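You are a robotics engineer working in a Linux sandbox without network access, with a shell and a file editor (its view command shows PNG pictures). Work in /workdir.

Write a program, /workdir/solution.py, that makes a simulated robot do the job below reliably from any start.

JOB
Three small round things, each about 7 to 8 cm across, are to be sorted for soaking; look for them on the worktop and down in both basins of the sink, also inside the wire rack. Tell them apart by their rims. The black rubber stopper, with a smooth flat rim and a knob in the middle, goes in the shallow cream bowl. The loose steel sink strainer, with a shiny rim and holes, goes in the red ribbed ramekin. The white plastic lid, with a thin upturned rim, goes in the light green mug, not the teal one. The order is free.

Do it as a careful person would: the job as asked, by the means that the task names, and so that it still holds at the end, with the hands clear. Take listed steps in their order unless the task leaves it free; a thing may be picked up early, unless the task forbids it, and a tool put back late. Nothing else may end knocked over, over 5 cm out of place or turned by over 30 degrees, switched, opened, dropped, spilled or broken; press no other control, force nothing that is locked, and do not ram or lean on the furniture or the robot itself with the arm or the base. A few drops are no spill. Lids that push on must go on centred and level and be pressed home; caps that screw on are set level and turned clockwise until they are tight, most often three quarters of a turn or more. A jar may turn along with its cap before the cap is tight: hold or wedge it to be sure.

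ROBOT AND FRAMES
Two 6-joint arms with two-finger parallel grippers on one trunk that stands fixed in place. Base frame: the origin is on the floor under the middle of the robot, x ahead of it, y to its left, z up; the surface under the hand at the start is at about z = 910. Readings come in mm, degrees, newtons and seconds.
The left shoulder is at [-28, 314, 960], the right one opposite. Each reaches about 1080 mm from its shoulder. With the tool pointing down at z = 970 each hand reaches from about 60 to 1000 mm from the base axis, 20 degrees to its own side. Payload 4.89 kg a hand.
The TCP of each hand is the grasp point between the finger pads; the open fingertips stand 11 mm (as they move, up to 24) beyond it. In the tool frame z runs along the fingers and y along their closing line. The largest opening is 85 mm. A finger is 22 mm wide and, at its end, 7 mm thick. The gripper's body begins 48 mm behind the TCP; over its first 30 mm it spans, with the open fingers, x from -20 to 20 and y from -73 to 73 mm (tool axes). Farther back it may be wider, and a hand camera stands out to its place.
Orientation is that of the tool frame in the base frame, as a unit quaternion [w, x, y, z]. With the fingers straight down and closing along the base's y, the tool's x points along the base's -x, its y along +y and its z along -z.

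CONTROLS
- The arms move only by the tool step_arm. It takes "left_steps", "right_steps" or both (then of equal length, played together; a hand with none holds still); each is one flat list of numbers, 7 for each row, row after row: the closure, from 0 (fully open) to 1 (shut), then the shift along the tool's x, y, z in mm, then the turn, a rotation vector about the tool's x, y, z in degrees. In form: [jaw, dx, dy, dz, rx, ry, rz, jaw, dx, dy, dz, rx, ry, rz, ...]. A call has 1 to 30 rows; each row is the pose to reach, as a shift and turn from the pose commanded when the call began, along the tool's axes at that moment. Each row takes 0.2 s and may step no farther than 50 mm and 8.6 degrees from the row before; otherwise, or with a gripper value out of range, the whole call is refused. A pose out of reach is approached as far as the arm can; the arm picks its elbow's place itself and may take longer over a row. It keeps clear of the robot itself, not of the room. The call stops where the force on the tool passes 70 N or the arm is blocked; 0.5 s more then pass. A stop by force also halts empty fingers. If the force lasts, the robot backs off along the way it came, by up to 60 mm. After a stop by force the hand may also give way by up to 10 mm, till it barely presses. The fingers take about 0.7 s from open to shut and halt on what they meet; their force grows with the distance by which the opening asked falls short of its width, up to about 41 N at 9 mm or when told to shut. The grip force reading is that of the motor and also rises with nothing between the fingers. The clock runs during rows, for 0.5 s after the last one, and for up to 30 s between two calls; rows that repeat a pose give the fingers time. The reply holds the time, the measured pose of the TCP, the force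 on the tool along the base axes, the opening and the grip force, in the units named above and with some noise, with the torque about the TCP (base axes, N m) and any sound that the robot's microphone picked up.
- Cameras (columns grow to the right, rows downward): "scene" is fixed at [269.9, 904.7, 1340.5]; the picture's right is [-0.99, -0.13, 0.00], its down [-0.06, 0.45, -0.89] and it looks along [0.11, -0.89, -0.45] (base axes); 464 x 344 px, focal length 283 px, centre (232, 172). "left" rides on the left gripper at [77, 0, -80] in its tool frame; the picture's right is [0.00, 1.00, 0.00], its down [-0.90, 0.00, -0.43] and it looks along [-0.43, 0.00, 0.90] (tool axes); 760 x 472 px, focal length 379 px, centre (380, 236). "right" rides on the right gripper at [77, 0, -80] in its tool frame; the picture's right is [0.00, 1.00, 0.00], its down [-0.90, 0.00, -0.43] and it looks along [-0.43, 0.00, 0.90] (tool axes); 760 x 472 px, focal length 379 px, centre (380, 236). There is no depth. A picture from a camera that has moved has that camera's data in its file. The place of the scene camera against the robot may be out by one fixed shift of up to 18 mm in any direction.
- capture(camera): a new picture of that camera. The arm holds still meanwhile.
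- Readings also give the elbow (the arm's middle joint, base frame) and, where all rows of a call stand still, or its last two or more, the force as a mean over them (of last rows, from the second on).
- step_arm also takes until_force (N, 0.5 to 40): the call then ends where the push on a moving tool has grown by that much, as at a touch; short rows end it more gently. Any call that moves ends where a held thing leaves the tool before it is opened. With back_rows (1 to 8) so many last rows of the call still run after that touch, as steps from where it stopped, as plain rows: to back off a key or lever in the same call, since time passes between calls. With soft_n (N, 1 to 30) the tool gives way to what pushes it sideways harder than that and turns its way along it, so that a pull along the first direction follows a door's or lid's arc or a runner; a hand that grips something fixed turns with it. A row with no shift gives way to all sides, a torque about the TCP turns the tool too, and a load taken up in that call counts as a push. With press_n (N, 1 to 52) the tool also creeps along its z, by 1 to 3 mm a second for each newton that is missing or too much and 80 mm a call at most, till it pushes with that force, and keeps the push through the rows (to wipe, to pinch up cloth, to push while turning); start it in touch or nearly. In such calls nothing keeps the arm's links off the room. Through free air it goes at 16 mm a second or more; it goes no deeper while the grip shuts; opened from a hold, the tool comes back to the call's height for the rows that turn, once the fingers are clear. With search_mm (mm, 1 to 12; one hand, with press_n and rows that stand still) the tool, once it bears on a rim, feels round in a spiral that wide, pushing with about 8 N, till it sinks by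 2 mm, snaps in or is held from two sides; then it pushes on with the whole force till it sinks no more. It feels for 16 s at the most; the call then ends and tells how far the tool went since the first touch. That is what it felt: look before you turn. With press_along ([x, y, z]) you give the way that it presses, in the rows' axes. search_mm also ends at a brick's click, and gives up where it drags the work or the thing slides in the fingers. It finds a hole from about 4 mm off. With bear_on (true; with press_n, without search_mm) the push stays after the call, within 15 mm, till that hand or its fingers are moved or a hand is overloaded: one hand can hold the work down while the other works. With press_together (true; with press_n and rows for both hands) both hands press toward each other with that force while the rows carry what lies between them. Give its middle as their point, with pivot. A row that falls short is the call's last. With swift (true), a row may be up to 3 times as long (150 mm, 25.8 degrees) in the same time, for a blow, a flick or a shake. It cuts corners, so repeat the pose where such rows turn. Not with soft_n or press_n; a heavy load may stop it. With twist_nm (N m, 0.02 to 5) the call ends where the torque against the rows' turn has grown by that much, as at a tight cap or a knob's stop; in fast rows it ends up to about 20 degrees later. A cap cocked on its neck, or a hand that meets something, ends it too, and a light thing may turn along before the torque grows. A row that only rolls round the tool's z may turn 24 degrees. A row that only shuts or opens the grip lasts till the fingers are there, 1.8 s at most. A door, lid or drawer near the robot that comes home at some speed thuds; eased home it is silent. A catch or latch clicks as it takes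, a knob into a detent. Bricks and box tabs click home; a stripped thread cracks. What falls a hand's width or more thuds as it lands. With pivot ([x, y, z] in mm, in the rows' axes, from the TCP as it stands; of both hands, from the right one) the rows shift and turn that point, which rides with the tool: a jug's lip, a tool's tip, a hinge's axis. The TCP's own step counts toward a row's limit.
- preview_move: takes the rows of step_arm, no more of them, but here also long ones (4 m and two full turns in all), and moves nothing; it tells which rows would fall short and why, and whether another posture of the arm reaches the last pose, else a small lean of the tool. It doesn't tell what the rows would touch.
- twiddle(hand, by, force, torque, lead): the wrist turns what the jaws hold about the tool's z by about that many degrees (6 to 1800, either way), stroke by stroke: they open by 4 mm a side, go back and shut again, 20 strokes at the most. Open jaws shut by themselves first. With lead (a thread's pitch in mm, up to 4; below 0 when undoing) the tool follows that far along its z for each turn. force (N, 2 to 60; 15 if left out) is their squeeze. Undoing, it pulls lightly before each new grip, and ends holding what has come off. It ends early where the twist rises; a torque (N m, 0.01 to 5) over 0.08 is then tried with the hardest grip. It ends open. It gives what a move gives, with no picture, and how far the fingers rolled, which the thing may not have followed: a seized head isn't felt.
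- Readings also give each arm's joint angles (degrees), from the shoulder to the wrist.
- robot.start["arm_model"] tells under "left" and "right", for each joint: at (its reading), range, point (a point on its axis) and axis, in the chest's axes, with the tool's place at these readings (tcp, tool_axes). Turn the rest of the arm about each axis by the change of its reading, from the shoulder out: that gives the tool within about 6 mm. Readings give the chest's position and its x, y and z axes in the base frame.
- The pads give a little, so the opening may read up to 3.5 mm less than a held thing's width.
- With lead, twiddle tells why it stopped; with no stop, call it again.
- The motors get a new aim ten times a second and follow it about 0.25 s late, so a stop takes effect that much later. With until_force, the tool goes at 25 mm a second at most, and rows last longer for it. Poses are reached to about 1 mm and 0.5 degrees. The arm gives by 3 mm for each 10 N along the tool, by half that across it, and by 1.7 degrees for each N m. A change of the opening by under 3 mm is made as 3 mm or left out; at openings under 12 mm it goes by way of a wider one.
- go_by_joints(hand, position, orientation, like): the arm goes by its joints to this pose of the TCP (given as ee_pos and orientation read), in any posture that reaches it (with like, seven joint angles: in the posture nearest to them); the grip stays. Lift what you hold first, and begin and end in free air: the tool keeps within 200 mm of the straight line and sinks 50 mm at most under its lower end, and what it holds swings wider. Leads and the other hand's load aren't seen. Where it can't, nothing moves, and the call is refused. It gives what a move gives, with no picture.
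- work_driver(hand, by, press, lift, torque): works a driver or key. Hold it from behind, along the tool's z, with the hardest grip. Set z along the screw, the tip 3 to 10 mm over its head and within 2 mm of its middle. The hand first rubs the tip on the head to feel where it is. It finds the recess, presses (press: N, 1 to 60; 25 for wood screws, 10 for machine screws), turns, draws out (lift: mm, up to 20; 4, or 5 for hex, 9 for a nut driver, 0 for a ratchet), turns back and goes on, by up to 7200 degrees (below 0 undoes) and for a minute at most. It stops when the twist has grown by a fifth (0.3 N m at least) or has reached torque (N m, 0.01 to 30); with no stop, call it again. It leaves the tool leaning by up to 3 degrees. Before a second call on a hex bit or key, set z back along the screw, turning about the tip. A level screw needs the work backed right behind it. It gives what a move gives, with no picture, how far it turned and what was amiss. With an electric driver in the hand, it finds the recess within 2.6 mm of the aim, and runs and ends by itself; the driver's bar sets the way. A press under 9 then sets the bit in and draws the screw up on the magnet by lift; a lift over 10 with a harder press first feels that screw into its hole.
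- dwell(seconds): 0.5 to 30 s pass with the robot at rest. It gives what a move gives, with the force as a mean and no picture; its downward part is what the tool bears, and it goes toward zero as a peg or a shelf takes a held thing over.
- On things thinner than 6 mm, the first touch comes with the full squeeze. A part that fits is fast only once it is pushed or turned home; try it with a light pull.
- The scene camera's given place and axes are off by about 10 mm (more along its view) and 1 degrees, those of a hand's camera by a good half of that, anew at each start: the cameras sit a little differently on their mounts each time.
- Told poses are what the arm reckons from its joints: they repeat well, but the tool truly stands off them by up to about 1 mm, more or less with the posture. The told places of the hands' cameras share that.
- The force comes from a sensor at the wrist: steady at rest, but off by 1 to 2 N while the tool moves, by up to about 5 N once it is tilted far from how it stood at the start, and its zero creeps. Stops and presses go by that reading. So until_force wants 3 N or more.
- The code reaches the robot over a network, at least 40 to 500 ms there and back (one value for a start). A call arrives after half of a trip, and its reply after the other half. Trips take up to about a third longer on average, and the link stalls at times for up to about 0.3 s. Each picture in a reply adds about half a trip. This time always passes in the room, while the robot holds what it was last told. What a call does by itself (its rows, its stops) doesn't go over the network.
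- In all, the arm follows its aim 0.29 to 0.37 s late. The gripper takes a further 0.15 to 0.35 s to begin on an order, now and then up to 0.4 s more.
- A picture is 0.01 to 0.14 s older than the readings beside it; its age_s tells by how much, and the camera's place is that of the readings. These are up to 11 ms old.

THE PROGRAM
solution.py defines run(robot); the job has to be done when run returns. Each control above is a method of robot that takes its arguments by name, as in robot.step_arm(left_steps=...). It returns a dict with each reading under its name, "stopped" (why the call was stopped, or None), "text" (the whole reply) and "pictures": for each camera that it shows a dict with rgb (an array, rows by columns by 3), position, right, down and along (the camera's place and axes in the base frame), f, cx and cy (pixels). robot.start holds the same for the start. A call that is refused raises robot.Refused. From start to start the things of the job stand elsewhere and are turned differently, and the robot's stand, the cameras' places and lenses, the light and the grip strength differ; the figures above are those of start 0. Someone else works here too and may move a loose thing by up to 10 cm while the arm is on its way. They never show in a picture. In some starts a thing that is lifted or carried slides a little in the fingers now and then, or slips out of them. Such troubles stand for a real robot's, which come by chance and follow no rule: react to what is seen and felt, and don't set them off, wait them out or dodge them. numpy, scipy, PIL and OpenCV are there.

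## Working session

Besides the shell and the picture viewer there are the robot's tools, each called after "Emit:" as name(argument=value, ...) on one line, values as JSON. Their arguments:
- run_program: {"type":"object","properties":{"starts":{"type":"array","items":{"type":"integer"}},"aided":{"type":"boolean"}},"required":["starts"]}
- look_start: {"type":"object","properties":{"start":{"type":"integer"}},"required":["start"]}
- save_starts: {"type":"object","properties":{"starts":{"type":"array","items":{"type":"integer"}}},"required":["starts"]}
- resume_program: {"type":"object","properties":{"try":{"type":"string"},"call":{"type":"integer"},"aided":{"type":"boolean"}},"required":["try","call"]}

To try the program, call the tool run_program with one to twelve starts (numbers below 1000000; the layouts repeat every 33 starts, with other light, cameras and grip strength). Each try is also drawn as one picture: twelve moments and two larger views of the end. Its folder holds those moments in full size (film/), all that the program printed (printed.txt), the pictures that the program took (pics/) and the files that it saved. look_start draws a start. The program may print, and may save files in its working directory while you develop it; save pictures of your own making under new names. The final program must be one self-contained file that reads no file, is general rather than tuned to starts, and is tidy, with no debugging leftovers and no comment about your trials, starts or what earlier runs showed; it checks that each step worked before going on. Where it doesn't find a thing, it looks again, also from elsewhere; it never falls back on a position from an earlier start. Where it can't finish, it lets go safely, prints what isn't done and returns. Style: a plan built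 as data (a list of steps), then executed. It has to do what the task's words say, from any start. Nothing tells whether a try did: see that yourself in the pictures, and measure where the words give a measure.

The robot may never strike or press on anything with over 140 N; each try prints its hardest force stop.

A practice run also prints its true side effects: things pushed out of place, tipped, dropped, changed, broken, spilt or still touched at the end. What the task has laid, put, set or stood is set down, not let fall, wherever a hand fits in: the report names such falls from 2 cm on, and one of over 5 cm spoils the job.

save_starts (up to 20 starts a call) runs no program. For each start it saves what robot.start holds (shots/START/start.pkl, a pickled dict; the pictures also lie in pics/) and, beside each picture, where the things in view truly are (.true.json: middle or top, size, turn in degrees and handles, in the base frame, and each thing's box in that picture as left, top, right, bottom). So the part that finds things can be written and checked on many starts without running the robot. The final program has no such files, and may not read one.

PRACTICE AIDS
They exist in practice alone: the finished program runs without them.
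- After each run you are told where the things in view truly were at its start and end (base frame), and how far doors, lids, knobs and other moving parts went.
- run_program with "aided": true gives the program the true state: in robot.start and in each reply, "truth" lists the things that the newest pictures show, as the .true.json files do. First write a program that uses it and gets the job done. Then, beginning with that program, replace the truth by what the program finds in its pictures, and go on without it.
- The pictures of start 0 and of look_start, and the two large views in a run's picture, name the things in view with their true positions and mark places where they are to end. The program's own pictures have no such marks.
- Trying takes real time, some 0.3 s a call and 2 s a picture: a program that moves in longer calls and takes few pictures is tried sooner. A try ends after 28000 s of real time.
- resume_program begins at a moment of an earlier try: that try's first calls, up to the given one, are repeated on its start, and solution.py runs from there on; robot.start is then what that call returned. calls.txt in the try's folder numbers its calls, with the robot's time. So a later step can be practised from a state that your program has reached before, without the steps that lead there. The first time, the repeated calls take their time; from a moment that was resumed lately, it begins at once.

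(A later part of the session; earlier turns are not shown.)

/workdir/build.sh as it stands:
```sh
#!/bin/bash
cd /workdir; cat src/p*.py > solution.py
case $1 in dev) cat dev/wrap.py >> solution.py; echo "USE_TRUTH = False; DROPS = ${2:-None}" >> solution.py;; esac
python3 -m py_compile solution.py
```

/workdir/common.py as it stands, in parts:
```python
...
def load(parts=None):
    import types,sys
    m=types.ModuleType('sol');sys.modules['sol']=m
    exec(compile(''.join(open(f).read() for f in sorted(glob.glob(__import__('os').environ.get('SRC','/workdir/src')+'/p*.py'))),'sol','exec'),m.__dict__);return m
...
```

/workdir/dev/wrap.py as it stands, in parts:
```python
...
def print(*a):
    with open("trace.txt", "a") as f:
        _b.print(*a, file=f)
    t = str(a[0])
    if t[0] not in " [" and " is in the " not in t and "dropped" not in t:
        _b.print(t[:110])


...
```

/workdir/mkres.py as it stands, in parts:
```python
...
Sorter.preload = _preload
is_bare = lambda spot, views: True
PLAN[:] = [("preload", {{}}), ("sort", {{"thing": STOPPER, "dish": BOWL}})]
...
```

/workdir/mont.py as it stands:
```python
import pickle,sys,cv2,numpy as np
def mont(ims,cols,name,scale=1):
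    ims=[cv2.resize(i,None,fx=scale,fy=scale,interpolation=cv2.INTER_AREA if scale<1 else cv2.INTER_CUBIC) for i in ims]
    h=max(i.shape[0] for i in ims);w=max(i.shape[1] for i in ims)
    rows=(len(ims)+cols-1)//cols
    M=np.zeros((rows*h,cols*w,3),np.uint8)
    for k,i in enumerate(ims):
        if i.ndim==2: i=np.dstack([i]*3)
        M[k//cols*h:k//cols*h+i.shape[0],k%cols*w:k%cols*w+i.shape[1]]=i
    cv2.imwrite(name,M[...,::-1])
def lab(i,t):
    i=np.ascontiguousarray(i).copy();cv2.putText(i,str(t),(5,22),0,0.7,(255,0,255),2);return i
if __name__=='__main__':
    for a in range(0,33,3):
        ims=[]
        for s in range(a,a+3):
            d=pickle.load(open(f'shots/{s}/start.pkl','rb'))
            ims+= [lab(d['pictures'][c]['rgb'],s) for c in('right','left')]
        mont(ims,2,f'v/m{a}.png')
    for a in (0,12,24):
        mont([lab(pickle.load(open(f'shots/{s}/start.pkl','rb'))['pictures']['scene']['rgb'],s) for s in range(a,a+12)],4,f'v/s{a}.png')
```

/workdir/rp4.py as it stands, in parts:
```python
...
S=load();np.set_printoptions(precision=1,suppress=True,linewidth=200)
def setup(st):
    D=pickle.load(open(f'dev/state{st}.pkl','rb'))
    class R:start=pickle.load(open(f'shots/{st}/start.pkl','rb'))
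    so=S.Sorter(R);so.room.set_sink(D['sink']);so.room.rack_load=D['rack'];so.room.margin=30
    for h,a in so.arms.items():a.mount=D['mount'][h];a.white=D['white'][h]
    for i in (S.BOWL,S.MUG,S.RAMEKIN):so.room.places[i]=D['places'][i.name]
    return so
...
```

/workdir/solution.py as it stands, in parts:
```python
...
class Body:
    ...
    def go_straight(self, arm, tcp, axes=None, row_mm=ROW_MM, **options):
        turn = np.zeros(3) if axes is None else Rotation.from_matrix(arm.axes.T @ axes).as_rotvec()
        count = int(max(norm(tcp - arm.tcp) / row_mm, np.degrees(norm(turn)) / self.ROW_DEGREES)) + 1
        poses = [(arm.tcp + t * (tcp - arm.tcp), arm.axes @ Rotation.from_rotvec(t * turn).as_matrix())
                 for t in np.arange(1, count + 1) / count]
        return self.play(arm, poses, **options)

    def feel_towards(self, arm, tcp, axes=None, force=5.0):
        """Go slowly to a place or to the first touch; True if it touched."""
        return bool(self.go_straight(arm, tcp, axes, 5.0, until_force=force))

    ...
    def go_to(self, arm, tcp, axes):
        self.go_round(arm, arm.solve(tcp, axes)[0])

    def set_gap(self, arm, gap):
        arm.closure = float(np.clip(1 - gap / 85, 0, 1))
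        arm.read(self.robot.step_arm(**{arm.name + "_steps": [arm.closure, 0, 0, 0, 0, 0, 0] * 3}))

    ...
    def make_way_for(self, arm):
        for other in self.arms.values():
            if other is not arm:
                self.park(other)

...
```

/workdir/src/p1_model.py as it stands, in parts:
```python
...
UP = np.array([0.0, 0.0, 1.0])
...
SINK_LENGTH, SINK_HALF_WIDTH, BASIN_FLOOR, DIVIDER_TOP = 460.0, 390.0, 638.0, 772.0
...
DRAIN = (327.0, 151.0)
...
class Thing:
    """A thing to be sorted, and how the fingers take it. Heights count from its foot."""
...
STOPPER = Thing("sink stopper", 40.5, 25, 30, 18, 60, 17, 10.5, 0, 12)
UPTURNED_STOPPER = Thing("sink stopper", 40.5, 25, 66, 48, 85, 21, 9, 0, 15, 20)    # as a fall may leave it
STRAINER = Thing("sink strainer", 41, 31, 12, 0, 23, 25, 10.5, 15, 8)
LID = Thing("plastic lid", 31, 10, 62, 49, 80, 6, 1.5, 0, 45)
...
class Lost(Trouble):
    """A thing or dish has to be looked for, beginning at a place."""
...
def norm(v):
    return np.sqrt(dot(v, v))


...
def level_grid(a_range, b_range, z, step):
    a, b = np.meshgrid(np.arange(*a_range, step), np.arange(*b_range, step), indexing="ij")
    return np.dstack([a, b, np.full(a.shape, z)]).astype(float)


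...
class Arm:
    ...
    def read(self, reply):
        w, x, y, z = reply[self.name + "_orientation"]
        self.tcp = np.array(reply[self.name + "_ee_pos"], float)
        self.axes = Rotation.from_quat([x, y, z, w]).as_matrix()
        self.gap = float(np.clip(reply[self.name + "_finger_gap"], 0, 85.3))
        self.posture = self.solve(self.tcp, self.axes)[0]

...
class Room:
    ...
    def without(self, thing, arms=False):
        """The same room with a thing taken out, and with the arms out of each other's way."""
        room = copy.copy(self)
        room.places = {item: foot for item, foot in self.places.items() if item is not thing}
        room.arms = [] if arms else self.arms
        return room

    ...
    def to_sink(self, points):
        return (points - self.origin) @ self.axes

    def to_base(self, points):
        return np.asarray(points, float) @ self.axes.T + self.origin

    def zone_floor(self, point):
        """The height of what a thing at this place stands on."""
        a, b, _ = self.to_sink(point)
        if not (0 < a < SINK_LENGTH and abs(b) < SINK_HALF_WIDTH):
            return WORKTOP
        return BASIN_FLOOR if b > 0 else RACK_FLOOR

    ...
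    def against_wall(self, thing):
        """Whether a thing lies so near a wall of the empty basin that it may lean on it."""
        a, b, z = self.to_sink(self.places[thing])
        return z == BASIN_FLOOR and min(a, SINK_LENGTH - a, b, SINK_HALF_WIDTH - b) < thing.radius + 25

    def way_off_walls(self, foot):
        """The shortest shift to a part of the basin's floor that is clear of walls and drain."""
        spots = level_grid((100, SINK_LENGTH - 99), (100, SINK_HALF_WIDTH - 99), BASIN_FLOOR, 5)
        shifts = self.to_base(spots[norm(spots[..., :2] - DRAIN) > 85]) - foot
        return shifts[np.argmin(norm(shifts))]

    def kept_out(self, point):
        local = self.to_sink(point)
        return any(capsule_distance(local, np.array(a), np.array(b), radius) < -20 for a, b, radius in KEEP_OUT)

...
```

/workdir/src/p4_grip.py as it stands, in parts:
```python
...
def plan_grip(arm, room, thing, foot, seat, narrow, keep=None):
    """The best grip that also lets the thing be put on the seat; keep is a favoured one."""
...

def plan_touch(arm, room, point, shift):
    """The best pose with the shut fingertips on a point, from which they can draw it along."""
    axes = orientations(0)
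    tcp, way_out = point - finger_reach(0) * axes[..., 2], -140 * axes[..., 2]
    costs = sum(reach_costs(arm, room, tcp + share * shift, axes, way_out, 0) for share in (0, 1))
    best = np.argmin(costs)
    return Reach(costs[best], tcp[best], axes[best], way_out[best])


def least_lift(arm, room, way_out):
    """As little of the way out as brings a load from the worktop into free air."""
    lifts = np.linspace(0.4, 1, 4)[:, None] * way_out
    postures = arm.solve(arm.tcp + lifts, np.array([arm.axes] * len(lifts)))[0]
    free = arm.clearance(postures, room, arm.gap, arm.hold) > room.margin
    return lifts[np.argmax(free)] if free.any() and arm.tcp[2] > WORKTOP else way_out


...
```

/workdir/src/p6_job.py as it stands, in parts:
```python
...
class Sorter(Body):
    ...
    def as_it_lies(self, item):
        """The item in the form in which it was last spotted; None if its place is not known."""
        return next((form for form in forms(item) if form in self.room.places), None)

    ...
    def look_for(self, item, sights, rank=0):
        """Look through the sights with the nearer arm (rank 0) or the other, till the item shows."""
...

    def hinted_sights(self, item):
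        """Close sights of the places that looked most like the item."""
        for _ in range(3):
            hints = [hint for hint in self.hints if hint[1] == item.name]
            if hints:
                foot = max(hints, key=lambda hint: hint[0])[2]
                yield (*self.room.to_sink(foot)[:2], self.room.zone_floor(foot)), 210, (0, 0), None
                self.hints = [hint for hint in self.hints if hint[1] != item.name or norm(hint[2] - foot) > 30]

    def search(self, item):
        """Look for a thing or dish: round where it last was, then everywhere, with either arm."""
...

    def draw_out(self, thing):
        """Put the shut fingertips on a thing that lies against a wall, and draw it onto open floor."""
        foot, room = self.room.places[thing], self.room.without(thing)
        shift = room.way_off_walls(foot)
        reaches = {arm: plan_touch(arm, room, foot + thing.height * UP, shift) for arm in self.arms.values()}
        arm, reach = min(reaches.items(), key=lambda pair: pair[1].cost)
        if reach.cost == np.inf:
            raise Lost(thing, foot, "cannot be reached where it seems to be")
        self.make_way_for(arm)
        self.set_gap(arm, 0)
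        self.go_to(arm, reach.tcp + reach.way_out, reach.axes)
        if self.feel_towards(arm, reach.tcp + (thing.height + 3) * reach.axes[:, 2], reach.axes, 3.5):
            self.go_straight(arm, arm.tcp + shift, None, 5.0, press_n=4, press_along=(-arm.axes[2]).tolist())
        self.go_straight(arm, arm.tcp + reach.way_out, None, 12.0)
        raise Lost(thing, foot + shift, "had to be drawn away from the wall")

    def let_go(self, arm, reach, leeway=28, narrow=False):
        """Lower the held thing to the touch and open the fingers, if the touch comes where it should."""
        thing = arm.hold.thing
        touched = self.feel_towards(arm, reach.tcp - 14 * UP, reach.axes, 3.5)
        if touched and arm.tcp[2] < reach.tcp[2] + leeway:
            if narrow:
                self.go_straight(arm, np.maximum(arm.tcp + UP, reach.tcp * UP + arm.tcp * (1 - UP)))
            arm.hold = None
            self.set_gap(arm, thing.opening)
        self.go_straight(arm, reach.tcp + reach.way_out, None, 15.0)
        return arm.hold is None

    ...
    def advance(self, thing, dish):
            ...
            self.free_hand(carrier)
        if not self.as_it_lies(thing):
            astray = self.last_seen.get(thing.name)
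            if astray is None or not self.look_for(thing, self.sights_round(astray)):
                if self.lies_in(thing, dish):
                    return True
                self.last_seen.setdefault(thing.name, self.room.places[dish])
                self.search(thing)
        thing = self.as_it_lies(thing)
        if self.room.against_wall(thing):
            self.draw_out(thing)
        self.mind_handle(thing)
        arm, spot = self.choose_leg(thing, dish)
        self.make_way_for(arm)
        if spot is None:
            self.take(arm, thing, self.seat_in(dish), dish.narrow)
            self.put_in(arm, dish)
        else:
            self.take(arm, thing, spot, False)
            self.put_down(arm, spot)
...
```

```bash
cd /workdir && ./build.sh; head -60 runs/046_start9023/trace.txt | cut -c1-190; python3 - <<'E'
import pickle
D=pickle.load(open('runs/046_start9023/log.pkl','rb'))
for e in D['log'][:6]:
    print([t for t in e['truth'] if t['name']=='sink stopper'])
E
```

```text
      pic 0 sink stopper 0.53 [770.5 551.4 638. ] err [-0.5  2.4 19. ] at [152. 334. 619.] tilt 143
      pic 0 upturned sink stopper 0.37 [769.6 543.6 638. ] err [-1.4 -5.4 19. ] at [152. 334. 619.] tilt 143
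[2 t231 cpu1] look_for ['sink stopper']  -> True
[3 t236 cpu0] set_gap [] left tcp [712.1 389.5 919.8] lean 16 gap 0.0 F [1.1, -0.7, -0.2] 
[6 t252 cpu0] feel_towards [] left tcp [784.9 527.2 690.9] lean 45 gap 0.0 F [-0.5, -0.3, 0.2] aim [769.2 553.8 660.3] -> True
[8 t260 cpu0] draw_out ['sink stopper']  -> raised
the sink stopper had to be drawn away from the wall
[12 t269 cpu2] look_for ['sink stopper']  -> False
      pic 3 cream bowl 1.34 [ 799.9 -270.9  910. ] err [-0.1  0.1  0. ] at [ 178. -486.  910.] tilt 0
      inside sink stopper 0.49 truth False
      pic 4 cream bowl 1.34 [ 800.1 -271.   910. ] err [0.1 0.  0. ] at [ 178. -486.  910.] tilt 0
      inside sink stopper 0.5 truth False
      pic 5 cream bowl 1.39 [ 800. -271.  910.] err [-0.  0.  0.] at [ 178. -486.  910.] tilt 0
      inside sink stopper 0.49 truth False
[19 t291 cpu1] lies_in ['sink stopper', 'cream bowl']  -> False
[24 t310 cpu2] look_for ['sink stopper']  -> False
[26 t316 cpu1] look_for ['sink stopper']  -> False
      pic 9 sink stopper 0.53 [768.1 550.6 638. ] err [-0.9  1.6 19. ] at [150. 334. 619.] tilt 142
      pic 9 upturned sink stopper 0.43 [768.5 546.  638. ] err [-0.5 -3.  19. ] at [150. 334. 619.] tilt 142
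[28 t320 cpu1] look_for ['sink stopper']  -> True
[28 t320 cpu4] search ['sink stopper']  
[29 t323 cpu0] set_gap [] left tcp [764.6 432.  910. ] lean 16 gap 0.0 F [0.1, -0.6, -0.5] 
[31 t332 cpu0] feel_towards [] left tcp [782.3 527.2 689.8] lean 45 gap 0.0 F [-0.6, -0.6, 0.1] aim [766.7 552.9 660.3] -> True
[33 t340 cpu0] draw_out ['sink stopper']  -> raised
the sink stopper had to be drawn away from the wall
[37 t349 cpu2] look_for ['sink stopper']  -> False
      pic 12 cream bowl 1.36 [ 800.1 -271.1  910. ] err [ 0.1 -0.1  0. ] at [ 178. -486.  910.] tilt 0
      inside sink stopper 0.51 truth False
      pic 13 cream bowl 1.32 [ 800.  -270.8  910. ] err [-0.   0.2  0. ] at [ 178. -486.  910.] tilt 0
      inside sink stopper 0.5 truth False
      pic 14 cream bowl 1.36 [ 799.9 -270.8  910. ] err [-0.1  0.2  0. ] at [ 178. -486.  910.] tilt 0
      inside sink stopper 0.45 truth False
[44 t371 cpu1] lies_in ['sink stopper', 'cream bowl']  -> False
      pic 15 upturned sink stopper 0.31 [764.  550.6 638. ] err [-0.   1.6 19. ] at [145. 334. 619.] tilt 143
[49 t390 cpu2] look_for ['sink stopper']  -> False
      pic 17 sink stopper 0.47 [767.5 549.  638. ] err [ 3.5  0.  19. ] at [145. 334. 619.] tilt 143
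      pic 17 upturned sink stopper 0.35 [762.6 547.2 638. ] err [-1.4 -1.8 19. ] at [145. 334. 619.] tilt 143
[51 t394 cpu1] look_for ['sink stopper']  -> True
[51 t394 cpu3] search ['sink stopper']  
[52 t397 cpu0] set_gap [] left tcp [785.5 494.1 790.4] lean 18 gap 0.0 F [0.5, -0.8, -0.6] 
[54 t406 cpu0] feel_towards [] left tcp [781.1 526.7 688. ] lean 45 gap 0.0 F [-0.2, 0.0, 0.1] aim [766.2 551.3 660.3] -> True
[56 t413 cpu0] draw_out ['sink stopper']  -> raised
the sink stopper had to be drawn away from the wall
      pic 18 sink stopper 0.47 [758.  550.9 638. ] err [-2.   1.9 19. ] at [141. 334. 619.] tilt 143
[58 t418 cpu1] look_for ['sink stopper']  -> True
[59 t421 cpu0] set_gap [] left tcp [824.3 505.3 920.1] lean 16 gap 0.0 F [-0.7, -0.8, -0.7] 
[61 t431 cpu0] feel_towards [] left tcp [771.4 528.1 689.3] lean 45 gap 0.0 F [0.0, -0.6, 0.7] aim [756.7 553.2 660.3] -> True
[63 t439 cpu0] draw_out ['sink stopper']  -> raised
the sink stopper had to be drawn away from the wall
      pic 19 sink stopper 0.50 [760.1 546.9 638. ] err [-0.9 -2.1 19. ] at [142. 334. 619.] tilt 143
[65 t442 cpu1] look_for ['sink stopper']  -> True
[66 t445 cpu0] set_gap [] left tcp [807.8 477.8 919.9] lean 17 gap 0.0 F [-0.7, -0.6, -0.4] 
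[68 t455 cpu0] feel_towards [] left tcp [772.6 525.6 687.7] lean 45 gap 0.0 F [-0.3, -0.8, 0.6] aim [758.8 549.2 660.3] -> True
[70 t462 cpu0] draw_out ['sink stopper']  -> raised
the sink stopper had to be drawn away from the wall
      pic 20 sink stopper 0.42 [760.5 547.  638. ] err [-0.5 -2.  19. ] at [142. 334. 619.] tilt 143
[72 t465 cpu1] look_for ['sink stopper']  -> True
[73 t468 cpu0] set_gap [] left tcp [807.8 478.4 920.4] lean 16 gap 0.0 F [-0.2, -1.0, -0.6] 
[75 t478 cpu0] feel_towards [] left tcp [772.7 525.6 687.9] lean 45 gap 0.0 F [-0.5, -1.1, 0.3] aim [759.2 549.3 660.3] -> True
[77 t485 cpu0] draw_out ['sink stopper']  -> raised
[{'name': 'sink stopper', 'centre': [771.0, 549.0, 659.0], 'size': [81.0, 81.0, 25.0], 'yaw': -115.0, 'tilt': 143, 'foot_top_z': [619.0, 699.0]}]
[{'name': 'sink stopper', 'centre': [769.0, 549.0, 659.0], 'size': [81.0, 81.0, 25.0], 'yaw': -112.0, 'tilt': 142, 'foot_top_z': [619.0, 700.0]}]
[{'name': 'sink stopper', 'centre': [769.0, 549.0, 659.0], 'size': [81.0, 81.0, 25.0], 'yaw': -112.0, 'tilt': 142, 'foot_top_z': [619.0, 700.0]}]
[{'name': 'sink stopper', 'centre': [769.0, 549.0, 659.0], 'size': [81.0, 81.0, 25.0], 'yaw': -112.0, 'tilt': 142, 'foot_top_z': [619.0, 700.0]}]
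[{'name': 'sink stopper', 'centre': [769.0, 549.0, 659.0], 'size': [81.0, 81.0, 25.0], 'yaw': -112.0, 'tilt': 142, 'foot_top_z': [619.0, 700.0]}]
[{'name': 'sink stopper', 'centre': [769.0, 549.0, 659.0], 'size': [81.0, 81.0, 25.0], 'yaw': -112.0, 'tilt': 142, 'foot_top_z': [619.0, 700.0]}]
```

```bash
cd /workdir && for f in $(grep -l "take \['upturned" runs/*/trace.txt); do echo $f; grep "take \['upturned" -B2 -A1 $f | grep "take\|set_gap\|feel\|in hand" | tail -8 | cut -c1-150; done | tail -90; ls dev/e*.py; cat dev/e2.py | head -70
```

```text
runs/015_start10/trace.txt
[362 t1242 cpu0] set_gap [] left tcp [666.3 560.8 668.3] lean 45 gap 85.2 F [0.6, 0.5, -0.6] 
[363 t1246 cpu1] take ['upturned sink stopper'] left tcp [715.2 476.1 765.2] lean 45 gap 85.2 F [0.6, 1.3, -0.5] -> raised
[371 t1277 cpu0] set_gap [] left tcp [662.4 559.5 667.3] lean 40 gap 66.5 F [1.5, -0.5, 2.3] 
[372 t1279 cpu0] set_gap [] left tcp [661.2 559.9 666.2] lean 40 gap 85.2 F [0.0, 0.8, -0.8] 
[373 t1283 cpu1] take ['upturned sink stopper'] left tcp [725.8 496.3 772.9] lean 40 gap 85.2 F [-0.1, 1.1, -0.6] -> raised
[381 t1313 cpu0] set_gap [] left tcp [662.2 561.9 667.3] lean 40 gap 66.5 F [0.3, -0.7, 2.8] 
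[382 t1315 cpu0] set_gap [] left tcp [661.3 562.6 666.4] lean 40 gap 84.8 F [0.1, 0.9, -0.4] 
[383 t1319 cpu0] take ['upturned sink stopper'] left tcp [725.  498.8 773.7] lean 40 gap 84.8 F [-0.5, 1.2, -0.8] -> raised
runs/015_start4/trace.txt
[290 t1025 cpu0] set_gap [] left tcp [938.5 372.7 665.7] lean 5 gap 84.8 F [-0.2, -0.2, 0.0] 
[291 t1029 cpu1] take ['upturned sink stopper'] left tcp [948.7 375.6 802.7] lean 5 gap 84.8 F [-0.3, 0.2, 0.0] -> raised
[296 t1049 cpu0] set_gap [] left tcp [937.3 382.6 664.9] lean 5 gap 66.5 F [0.2, -0.1, 3.7] 
[297 t1051 cpu0] set_gap [] left tcp [937.1 382.9 662.9] lean 5 gap 85.2 F [0.2, 0.2, 0.5] 
[298 t1055 cpu1] take ['upturned sink stopper'] left tcp [949.4 379.4 802.6] lean 5 gap 85.2 F [0.8, 0.9, -0.4] -> raised
[303 t1076 cpu0] feel_towards [] left tcp [973.  386.5 665.3] lean 15 gap 85.2 F [0.7, 0.3, -0.5] aim [973.  386.3 664.8] -> False
[304 t1079 cpu0] set_gap [] left tcp [973.  386.3 668.2] lean 15 gap 67.2 F [-0.6, 1.1, 4.3] 
[305 t1082 cpu1] take ['upturned sink stopper'] left tcp [941.4 368.2 800.1] lean 15 gap 66.5 F [1.3, 0.2, -1.3] -> raised
runs/018_start10/trace.txt
[314 t1189 cpu0] feel_towards [] right tcp [519.2  49.5 936.6] lean 0 gap 85.2 F [0.0, 0.7, 0.6] aim [518.9  49.1 936.6] -> False
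[315 t1191 cpu0] set_gap [] right tcp [519.2  49.4 940.2] lean 0 gap 55.9 F [0.0, 0.3, 8.9] 
[316 t1194 cpu1] take ['upturned sink stopper'] right tcp [ 518.8   48.7 1026.3] lean 0 gap 54.1 F [0.1, 1.0, -0.5] 
      in hand off [6.1 1.7 2.1] tilt 174 model 0.7
runs/018_start19/trace.txt
[321 t1037 cpu0] feel_towards [] left tcp [764.8 439.1 667.9] lean 45 gap 84.7 F [-1.1, 0.9, 0.8] aim [764.9 438.3 667.2] -> False
[322 t1039 cpu0] set_gap [] left tcp [764.9 438.4 669.3] lean 45 gap 55.7 F [-1.7, -0.9, 4.9] 
[323 t1043 cpu0] take ['upturned sink stopper'] left tcp [765.  340.4 766.6] lean 45 gap 55.7 F [-1.4, 0.9, -0.1] 
[326 t1058 cpu0] feel_towards [] left tcp [ 629.9 -366.5  942.7] lean 45 gap 55.2 F [-0.7, 0.2, 2.1] aim [ 629.8 -366.7  927.3] -> True
[336 t1091 cpu0] feel_towards [] right tcp [ 634.4 -372.7  936.6] lean 0 gap 84.7 F [0.4, 0.0, 0.0] aim [ 633.8 -371.9  936.6] -> False
[337 t1092 cpu0] set_gap [] right tcp [ 633.7 -372.2  940.3] lean 0 gap 55.7 F [-1.4, -0.6, 7.7] 
[338 t1095 cpu1] take ['upturned sink stopper'] right tcp [ 634.3 -372.1 1026.4] lean 0 gap 55.2 F [0.1, -0.1, -0.9] 
      in hand off [-0.4  0.3  0.9] tilt 180 model 0.1
runs/042_start8000/trace.txt
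[124 t395 cpu0] feel_towards [] left tcp [762.8 290.4 667.6] lean 35 gap 85.1 F [0.2, -0.1, 1.9] aim [763.  290.6 667.7] -> False
[125 t398 cpu0] set_gap [] left tcp [763.7 291.4 670.6] lean 35 gap 54.7 F [1.8, 0.5, 5.7] 
[126 t402 cpu1] take ['upturned sink stopper'] left tcp [819.2 347.6 782.8] lean 35 gap 54.7 F [0.5, -0.4, -0.4] 
      in hand off [-1.7  0.2  3.1] tilt 169 model 10.1
dev/e1.py
dev/e2.py
def run(robot):
    x=X(robot)
    def st(h,t):print(t,x.s[h+'_ee_pos'],'gap',x.s[h+'_finger_gap'],'F',x.s[h+'_wrist_force'],x.s[h+'_finger_force'],x.last.get('stopped'))
    def jaw(h,j):
        x.jaw[h]=j;x.upd(robot.step_arm(**{h+'_steps':[j,0,0,0,0,0,0]*4}));st(h,'jaw %.2f'%j)
    def tr(n):
        x.upd(robot.capture(camera='scene'));print([t for t in x.last['truth'] if n in t['name']])
    try:
        # gripper portraits
        x.go('right',[450,-230,1150],ori(90,55))
        for yaw in(0,90):
            x.go('left',[450,20,1130],ori(yaw,0))
            for j in(0,.7,1):
                jaw('left',j);x.snap('right')
        x.go('left',[450,20,1130],ori(-90,0));x.snap('right')
        x.go('left',[450,100,1150],ori(0,0))
        x.go('right',[383,-438,1000],ori(0,0),1)
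        for p in([440,-438],[383,-438],[383,-412]):
            x.go('right',p+[950]);x.go('right',p+[925],until_force=4,step=2);st('right','touch');x.go('right',p+[950])
        x.go('right',[383,-438,980],ori(90,0),0.05);x.go('right',[383,-438,931]);jaw('right',.45);x.snap('right')
        x.go('right',[383,-438,1060]);x.snap('right');x.go('right',[641,-609,1060]);x.go('right',[641,-609,1030]);x.go('right',[641,-609,960],until_force=4,step=5);st('right','mug');x.snap('right')
        jaw('right',.2);x.go('right',[641,-609,1080]);x.snap('right');tr('lid')
        x.go('right',[450,-600,1150],ori(0,0))
        # strainer
        x.go('left',[637,-27,1000],ori(-90,0),.78)
        R=rot('y',6)@ori(-90,0)
        for d in(160,100,50):
            x.go('left',np.array([637,-27,692])-R[:,2]*d,R,until_force=6,step=10);st('left','down');x.snap('left')
        x.go('left',np.array([637,-27,680]),R,until_force=4,step=4);st('left','down');x.snap('left')
        p,_=x.pose('left');x.go('left',p+[0,0,3]);jaw('left',1);x.snap('left')
        x.go('left',p-R[:,2]*150,step=15);st('left','up');x.snap('left');tr('strainer')
        x.go('left',[560,0,1050],ori(-30,0));x.snap('left')
        x.go('left',[450,-100,1080],ori(0,0));x.go('right',[450,-290,1130],ori(90,60));x.snap('right');x.go('right',[450,-290,1080],ori(90,65));x.snap('right')
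        x.go('right',[450,-600,1150],ori(0,0))
        x.go('left',[450,-220,980],ori(0,0));x.go('left',[450,-220,900],until_force=4,step=5);st('left','set');jaw('left',.7);x.go('left',[450,-220,1000]);x.snap('left');tr('strainer')
        x.go('left',[450,100,1150],ori(0,0))
        x.go('right',[450,-220,1010],ori(0,0),.75);x.snap('right');x.go('right',[450,-220,970]);x.snap('right');x.go('right',[450,-220,920],until_force=4,step=4);st('right','bottom')
        p,_=x.pose('right');x.go('right',p+[0,0,4]);jaw('right',1);x.go('right',p+[0,0,100]);x.snap('right')
        x.go('right',[352,-557,1030]);x.snap('right');x.go('right',[352,-557,930],until_force=4,step=4);st('right','ramekin');x.snap('right');jaw('right',.78);x.go('right',[352,-557,1030]);x.snap('right');tr('strainer')
    finally:
        x.save()
```

```bash
cd /workdir && cat > ed.py <<'E'
import re
def sub(f,*pairs):
    s=open(f).read()
    for a,b in pairs:
        assert s.count(a)==1,(f,a,s.count(a));s=s.replace(a,b)
    open(f,'w').write(s)
def block(f,start,end):
    return re.search(re.escape(start)+'.*?(?='+re.escape(end)+')',open(f).read(),re.S)[0]
E
python3 - <<'E'
from ed import *
sub('src/p4_grip.py',(block('src/p4_grip.py','def plan_touch','def least_lift'),''))
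sub('src/p1_model.py',('STRAINER = Thing(','LEANING_STOPPER = Thing("sink stopper", 40.5, 25, 66, 25, 85, 24, 9, 10, 15)    # either way up, at a wall\nSTRAINER = Thing('))
f='src/p6_job.py'
sub(f,(block(f,'    def draw_out','    def let_go'),'''    def draw_out(self, thing):
        """Pinch the stopper where it may be leaning on a wall, and leave it on open floor."""
        self.look_for(thing, [self.close_sight(self.room.places[thing])])
        thing = self.as_it_lies(thing)
        foot, room = self.room.places[thing], self.room.without(thing, arms=True)
        spot = room.open_floor(foot)
        reaches = {arm: plan_grip(arm, room, LEANING_STOPPER, foot, spot, False) for arm in self.arms.values()}
        arm, reach = min(reaches.items(), key=lambda pair: pair[1].cost)
        if reach.cost == np.inf:
            return
        self.make_way_for(arm)
        self.set_gap(arm, LEANING_STOPPER.opening)
        self.go_to(arm, reach.tcp + reach.way_out, reach.axes)
        self.feel_towards(arm, reach.tcp, reach.axes)
        self.set_gap(arm, LEANING_STOPPER.squeeze)
        self.feel_towards(arm, arm.tcp + spot - foot + 8 * UP, None, 12.0)
        self.set_gap(arm, LEANING_STOPPER.opening)
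        self.go_straight(arm, arm.tcp + reach.way_out, None, 12.0)
        raise Lost(thing, spot, "had to be drawn away from the wall")

'''),
('''    def hinted_sights(self, item):''','''    def close_sight(self, place):
        return (*self.room.to_sink(place)[:2], self.room.zone_floor(place)), 210, (0, 0), None

    def hinted_sights(self, item):'''),
('yield (*self.room.to_sink(foot)[:2], self.room.zone_floor(foot)), 210, (0, 0), None','yield self.close_sight(foot)'),
('''        thing = self.as_it_lies(thing)
        if self.room.against_wall(thing):
            self.draw_out(thing)
''','''        if thing is STOPPER and self.room.against_wall(self.as_it_lies(thing)):
            self.draw_out(self.as_it_lies(thing))
        thing = self.as_it_lies(thing)
'''))
f='src/p1_model.py'
sub(f,(block(f,'    def way_off_walls','    def kept_out'),'''    def open_floor(self, foot):
        """The nearest place on the empty basin's floor that is clear of walls and drain."""
        spots = level_grid((100, SINK_LENGTH - 99), (100, SINK_HALF_WIDTH - 99), BASIN_FLOOR, 5)
        spots = self.to_base(spots[norm(spots[..., :2] - DRAIN) > 85])
        return spots[np.argmin(norm(spots - foot))]

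'''))
E
cat > rp5.py <<'E'
from rp4 import *
import time
so=setup(9023);room=so.room.without(None,arms=True);t=time.time()
for a,b in ((152,333),(122,49),(250,49),(400,49),(250,333),(400,333),(57,100),(57,200),(57,300),(403,100),(403,200),(403,300),(57,49),(57,333)):
    foot=room.to_base([a,b,638]);spot=room.open_floor(foot);o=f'{a,b} -> {room.to_sink(spot).round()[:2]}'
    for arm in so.arms.values():
        r=S.plan_grip(arm,room,S.LEANING_STOPPER,foot,spot,False);o+=f' | {arm.name} {r.cost:.0f} z {room.axes.T@r.axes[:,2]*10} y {room.axes.T@r.axes[:,1]*10}' if r.cost<1e9 else ''
    print(o)
print(time.time()-t)
E
python3 rp5.py; python3 mkres.py 9023; sed -i 's/^is_bare = /ATTEMPTS = 6\nis_bare = /' solution.py
```

```text
(152, 333) -> [150. 290.] | left 125 z [-3.7  6.2 -7. ] y [7.9 6.1 1.2]
(122, 49) -> [120. 100.] | left 96 z [-2.8 -3.6 -8.9] y [ 9.3 -3.3 -1.6]
(250, 49) -> [250. 100.] | left 54 z [ 0.2 -4.3 -9. ] y [ 9.7  2.2 -0.8]
(400, 49) -> [255. 100.]
(250, 333) -> [250. 290.] | left 114 z [-2.4  6.  -7.6] y [8.9 4.5 0.7]
(400, 333) -> [360. 290.]
(57, 100) -> [100. 100.] | left 62 z [-4.8 -1.7 -8.6] y [-4.6  8.9  0.8]
(57, 200) -> [100. 200.] | left 65 z [-5.1  1.  -8.5] y [ 4.2  8.9 -1.5]
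(57, 300) -> [100. 290.] | left 157 z [-5.6  4.4 -7. ] y [ 6.6  7.5 -0.6]
(403, 100) -> [360. 230.] | left 120 z [ 3.6 -1.2 -9.3] y [6.6 7.4 1.6]
(403, 200) -> [360. 230.] | left 108 z [ 3.   0.6 -9.5] y [-6.6  7.3 -1.7]
(403, 300) -> [360. 290.]
(57, 49) -> [100. 100.]
(57, 333) -> [100. 290.]
1.9501838684082031
```

Emit:
resume_program(try="044_start9023", call=60, aided=true)

```text
start 9023: the program ran to its end; ended at 289 s after 18 calls; force stops 0; side effects: none; picture: runs/047_start9023/film.png
truly, at the start (base frame, mm): sink stopper middle [829.0, 388.0, 650.0], turned 31.0 degrees; cream bowl middle [800.0, -271.0, 932.0], turned -90.0 degrees; sink strainer middle [887.0, -77.0, 671.0], turned -90.0 degrees; ramekin middle [552.0, -517.0, 933.0], turned -178.0 degrees; plastic lid middle [557.0, -234.0, 915.0], turned 105.0 degrees; green mug middle [994.0, -398.0, 955.0], turned -25.0 degrees
truly, at the end (base frame, mm): sink stopper middle [800.0, -271.0, 929.0], turned -92.0 degrees; cream bowl middle [800.0, -271.0, 932.0], turned -90.0 degrees; sink strainer middle [887.0, -77.0, 671.0], turned -90.0 degrees; ramekin middle [552.0, -517.0, 933.0], turned -178.0 degrees; plastic lid middle [976.0, -390.0, 922.0], turned 83.0 degrees; green mug middle [993.0, -398.0, 955.0], turned -25.0 degrees; juice glass middle [1050.0, -560.0, 956.0], turned -90.0 degrees; marbled vase middle [1186.0, -124.0, 1037.0], turned -50.0 degrees; serving spoon middle [711.0, -105.0, 742.0], turned -128.0 degrees; chrysanthemum bouquet middle [1210.0, -128.0, 1149.0], turned -90.0 degrees
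[(True, 1.8, 0)]
```

```bash
cd /workdir && ./build.sh; cat runs/047_start9023/trace.txt | cut -c1-190; python3 - <<'E'
import glob,numpy as np
from PIL import Image
from mont import *
ims=[]
for p in sorted(glob.glob('runs/047_start9023/pics/*.png'))[-6:]:
    im=np.array(Image.open(p).convert('RGB')).astype(np.float32)/255
    ims.append(lab(np.ascontiguousarray((im**0.6*255).astype(np.uint8)),p[-14:]))
mont(ims,3,'v/a.png',0.75)
E
```

```text
      pic 0 sink stopper 0.71 [569.5  21.3 910. ] err [0.5 1.3 0. ] at [ -52. -194.  910.] tilt 0
[2 t234 cpu2] look_for ['sink stopper']  -> True
[2 t234 cpu0] choose_leg ['sink stopper', 'cream bowl']  -> ('right', None)
[4 t246 cpu0] set_gap [] right tcp [ 305.6 -506.1 1318. ] lean 0 gap 59.6 F [0.4, 0.2, 0.1] 
      pic 1 sink stopper 1.34 [570.   20.1 910. ] err [1.  0.1 0. ] at [ -52. -194.  910.] tilt 0
      pic 1 upturned sink stopper 0.00 None 
[8 t261 cpu0] feel_towards [] right tcp [570.1  20.7 943.5] lean 0 gap 59.6 F [0.6, 0.3, 0.5] aim [570.   20.1 944.2] -> False
[9 t264 cpu0] set_gap [] right tcp [570.3  20.4 945. ] lean 0 gap 26.0 F [0.5, -0.5, 3.2] 
[10 t267 cpu1] take ['sink stopper'] right tcp [569.7  20.4 979.8] lean 0 gap 26.0 F [0.2, 0.5, -0.3] 
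      in hand off [ 1.1 -0.5 -0.1] tilt 0 model 0.3
      pic 2 cream bowl 0.81 [ 800.8 -270.9  910. ] err [0.8 0.1 0. ] at [ 178. -486.  910.] tilt 0
[14 t280 cpu0] feel_towards [] right tcp [ 801.3 -270.7  952. ] lean 0 gap 26.0 F [0.6, 0.5, 1.0] aim [ 801.2 -270.9  939. ] -> True
[15 t282 cpu0] set_gap [] right tcp [ 801.3 -270.7  952.1] lean 0 gap 60.4 F [0.0, 0.2, 0.1] 
[16 t285 cpu0] let_go [] right tcp [ 801.5 -271.  1043.1] lean 0 gap 60.4 F [0.3, -0.1, -0.2] -> True
[16 t285 cpu0] put_in ['cream bowl'] right tcp [ 801.5 -271.  1043.1] lean 0 gap 60.4 F [0.3, -0.1, -0.2] 
      pic 3 cream bowl 1.27 [ 799.9 -270.9  910. ] err [-0.1  0.1  0. ] at [ 178. -486.  910.] tilt 0
      inside sink stopper 1.76 truth True
[18 t289 cpu0] lies_in ['sink stopper', 'cream bowl']  -> True
the sink stopper is in the cream bowl
```

View /workdir/v/a.png

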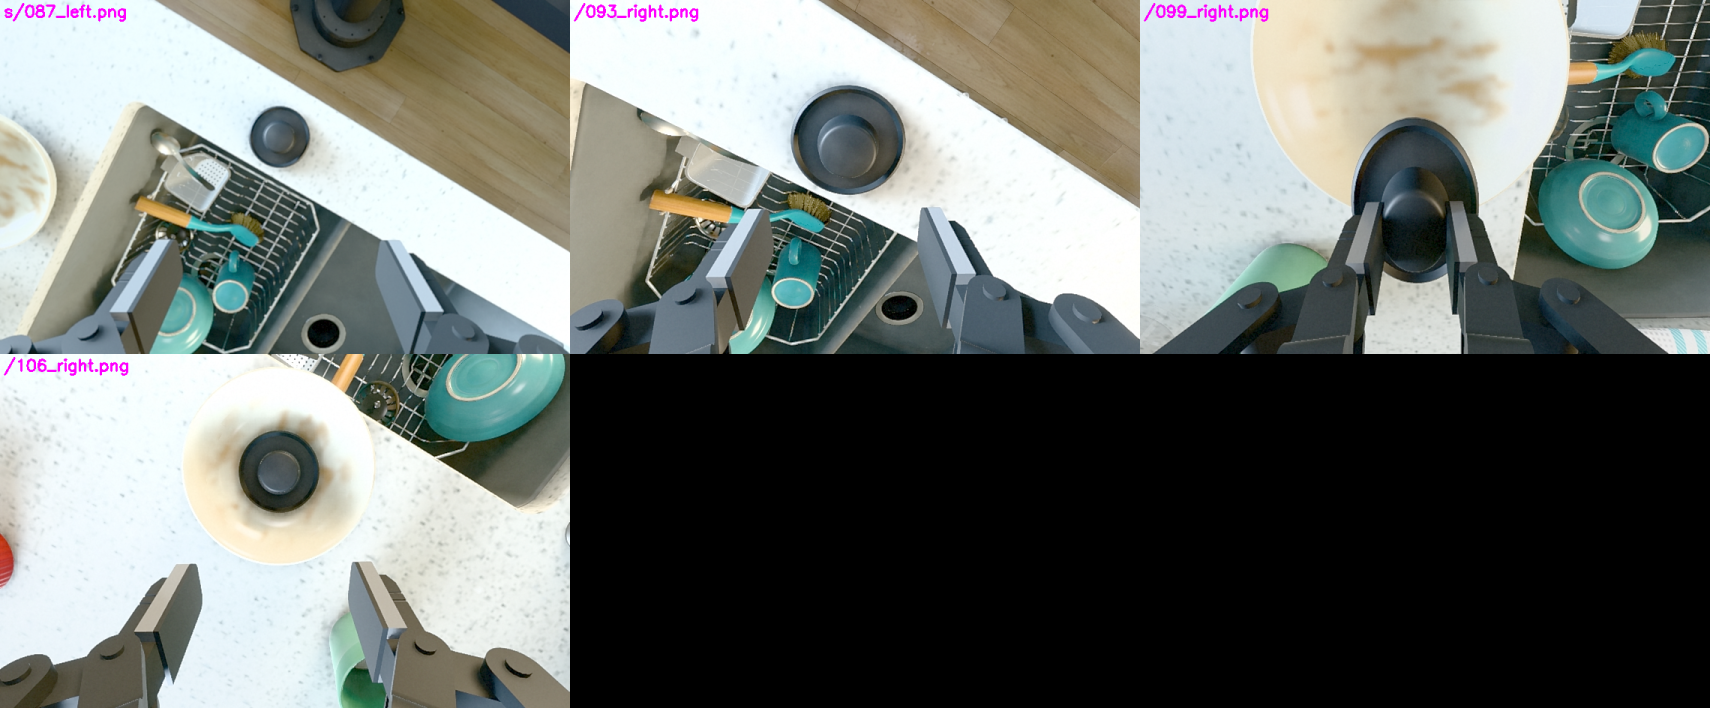

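```bash
cd /workdir && sed -i 's/^is_bare = lambda/ATTEMPTS = 6\nis_bare = lambda/' mkres.py && python3 mkres.py 9023; head -3 runs/046_start9023/calls.txt; sed -n 56,64p runs/046_start9023/calls.txt;  sed -n 56,64p runs/047_start9023/calls.txt
```

```text
1 5.9 s step_arm
2 9.9 s step_arm
3 10.2 s capture
56 214.7 s step_arm
57 216.3 s step_arm
58 219.2 s step_arm
59 223.0 s step_arm
60 227.2 s step_arm
61 231.3 s step_arm
62 231.6 s capture
63 235.9 s step_arm
64 242.9 s step_arm
56 214.7 s step_arm
57 216.3 s step_arm
58 219.2 s step_arm
59 223.0 s step_arm
60 230.4 s step_arm
61 234.3 s step_arm
62 234.6 s capture
63 244.1 s step_arm
64 246.2 s step_arm
```

Emit:
resume_program(try="044_start9023", call=62, aided=true)

```text
start 9023: the program ran to its end; ended at 299 s after 19 calls; force stops 0; side effects: none; picture: runs/048_start9023/film.png
truly, at the start (base frame, mm): sink stopper middle [829.0, 388.0, 650.0], turned 31.0 degrees; cream bowl middle [800.0, -271.0, 932.0], turned -90.0 degrees; sink strainer middle [887.0, -77.0, 671.0], turned -90.0 degrees; ramekin middle [552.0, -517.0, 933.0], turned -178.0 degrees; plastic lid middle [557.0, -234.0, 915.0], turned 105.0 degrees; green mug middle [994.0, -398.0, 955.0], turned -25.0 degrees
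truly, at the end (base frame, mm): sink stopper middle [800.0, -271.0, 929.0], turned -60.0 degrees; cream bowl middle [800.0, -271.0, 932.0], turned -90.0 degrees; sink strainer middle [887.0, -77.0, 671.0], turned -90.0 degrees; ramekin middle [552.0, -517.0, 933.0], turned -178.0 degrees; plastic lid middle [976.0, -390.0, 922.0], turned 83.0 degrees; green mug middle [993.0, -398.0, 955.0], turned -25.0 degrees; juice glass middle [1050.0, -560.0, 956.0], turned -90.0 degrees; marbled vase middle [1186.0, -124.0, 1037.0], turned -50.0 degrees; serving spoon middle [711.0, -105.0, 742.0], turned -128.0 degrees; chrysanthemum bouquet middle [1210.0, -128.0, 1149.0], turned -90.0 degrees
truly, parts that move: tap spout turns from 0 (shut) to 60 (open) degrees: 0 at the start, 0 to 0 on the way, 0 at the end
[(True, 1.7, 0)]
```

```bash
cd /workdir && ls && cat build.sh && cat mkres.py && wc -l src/*.py && ls runs | tail -8
```

```text
H.npy
__pycache__
ba.py
ba2.py
build.sh
cache
cal0.pkl
cand.out
cand.py
common.py
crops.py
cy.txt
d1.py
d2.py
d3.py
d4.py
dev
ed.py
ends.py
endv.py
ev.pkl
ev.py
ev.txt
f0.out
f0b.out
f0c.out
f1.out
f1.txt
f1b.out
f1c.out
f2.txt
fake.py
feat.py
fv.py
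g1.py
g2.py
g3.py
g4.py
g5.py
g6.py
g7.py
g8.py
g9.py
geo.py
hd.py
hd2.pkl
hd2.py
hd3.py
ins.py
ins2.py
ins3.py
ins4.pkl
ins4.py
lg.py
lidf.pkl
lidf.py
lidg.py
lidp.py
lidq.py
lidr.pkl
lidr.py
lids.py
lidv.py
light.pkl
light.py
lm.py
m10.py
m2.py
m3.py
m4.py
m5.py
m6.py
m7.py
m8.py
m9.py
mkres.py
mont.py
mug.pk
mv.py
oldroutes
pics
pr.py
prof.py
pv.py
rack.npy
ram.pk
replay.py
rm.py
rm2.py
routes0.pkl
routes16.pkl
rp.py
rp2.py
rp3.py
rp4.py
rp5.py
runs
rz.py
shots
sk.py
sk2.py
solution.py
src
start0
stf.pkl
stf.py
stg.py
t1.py
t2.py
t3.py
t5.py
t6.py
t7.py
tab.py
tab2.py
topmap.py
up.pkl
up.py
up2.pkl
up2.py
up3.pkl
up3.py
ur.py
v
weak.py
wh.py
#!/bin/bash
cd /workdir; cat src/p*.py > solution.py
case $1 in dev) cat dev/wrap.py >> solution.py; echo "USE_TRUTH = False; DROPS = ${2:-None}" >> solution.py;; esac
python3 -m py_compile solution.py
# mkres.py START  : dev build that goes on from a moment of an earlier try
import sys,pickle,base64,zlib,subprocess,numpy as np,glob
st=sys.argv[1];extra=sys.argv[2] if len(sys.argv)>2 else ''
subprocess.run(['./build.sh','dev'])
try:D=pickle.load(open(f'dev/state{st}.pkl','rb'));s0=pickle.load(open(f'shots/{st}/start.pkl','rb'))
except FileNotFoundError:
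    from lg import *
    S=load();V,room,A,L=loadlog(st,S);s0=L['start']
    D=dict(sink=L['sink'],rack=L['rack'],mount=L['mount'],white={h:a.white for h,a in A.items()},places=V[15].e['places'])
D['rack']=np.clip(D['rack'],-100,120).round().astype(np.int8);D['start']={k:s0[k] for k in('chest position','arm_model')}
open('solution.py','a').write(f'''
import base64, zlib
_D = _pickle.loads(zlib.decompress(base64.b64decode({base64.b64encode(zlib.compress(pickle.dumps(D),9))!r})))
def _preload(self):
    self.room.set_sink(_D["sink"]); self.room.rack_load = _D["rack"].astype(np.float32); self.room.margin = MARGIN
    for h, a in self.arms.items(): a.mount, a.white = _D["mount"][h], _D["white"][h]
    for i in (BOWL, MUG, RAMEKIN): self.room.places[i] = _D["places"][i.name]
    self.last_seen[STOPPER.name] = self.arms["left"].tcp
Sorter.preload = _preload
ATTEMPTS = 6
is_bare = lambda spot, views: True
PLAN[:] = [("preload", {{}}), ("sort", {{"thing": STOPPER, "dish": BOWL}})]
_run2 = run
def run(robot):
    for k, v in _D["start"].items(): robot.start.setdefault(k, v)
    _run2(robot)
'''+(open(extra).read() if extra else ''))
  509 src/p1_model.py
  191 src/p2_view.py
  322 src/p3_detect.py
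  198 src/p4_grip.py
   95 src/p5_body.py
  359 src/p6_job.py
 1674 total
044_start9019
044_start9020
044_start9021
044_start9022
044_start9023
046_start9023
047_start9023
048_start9023
```

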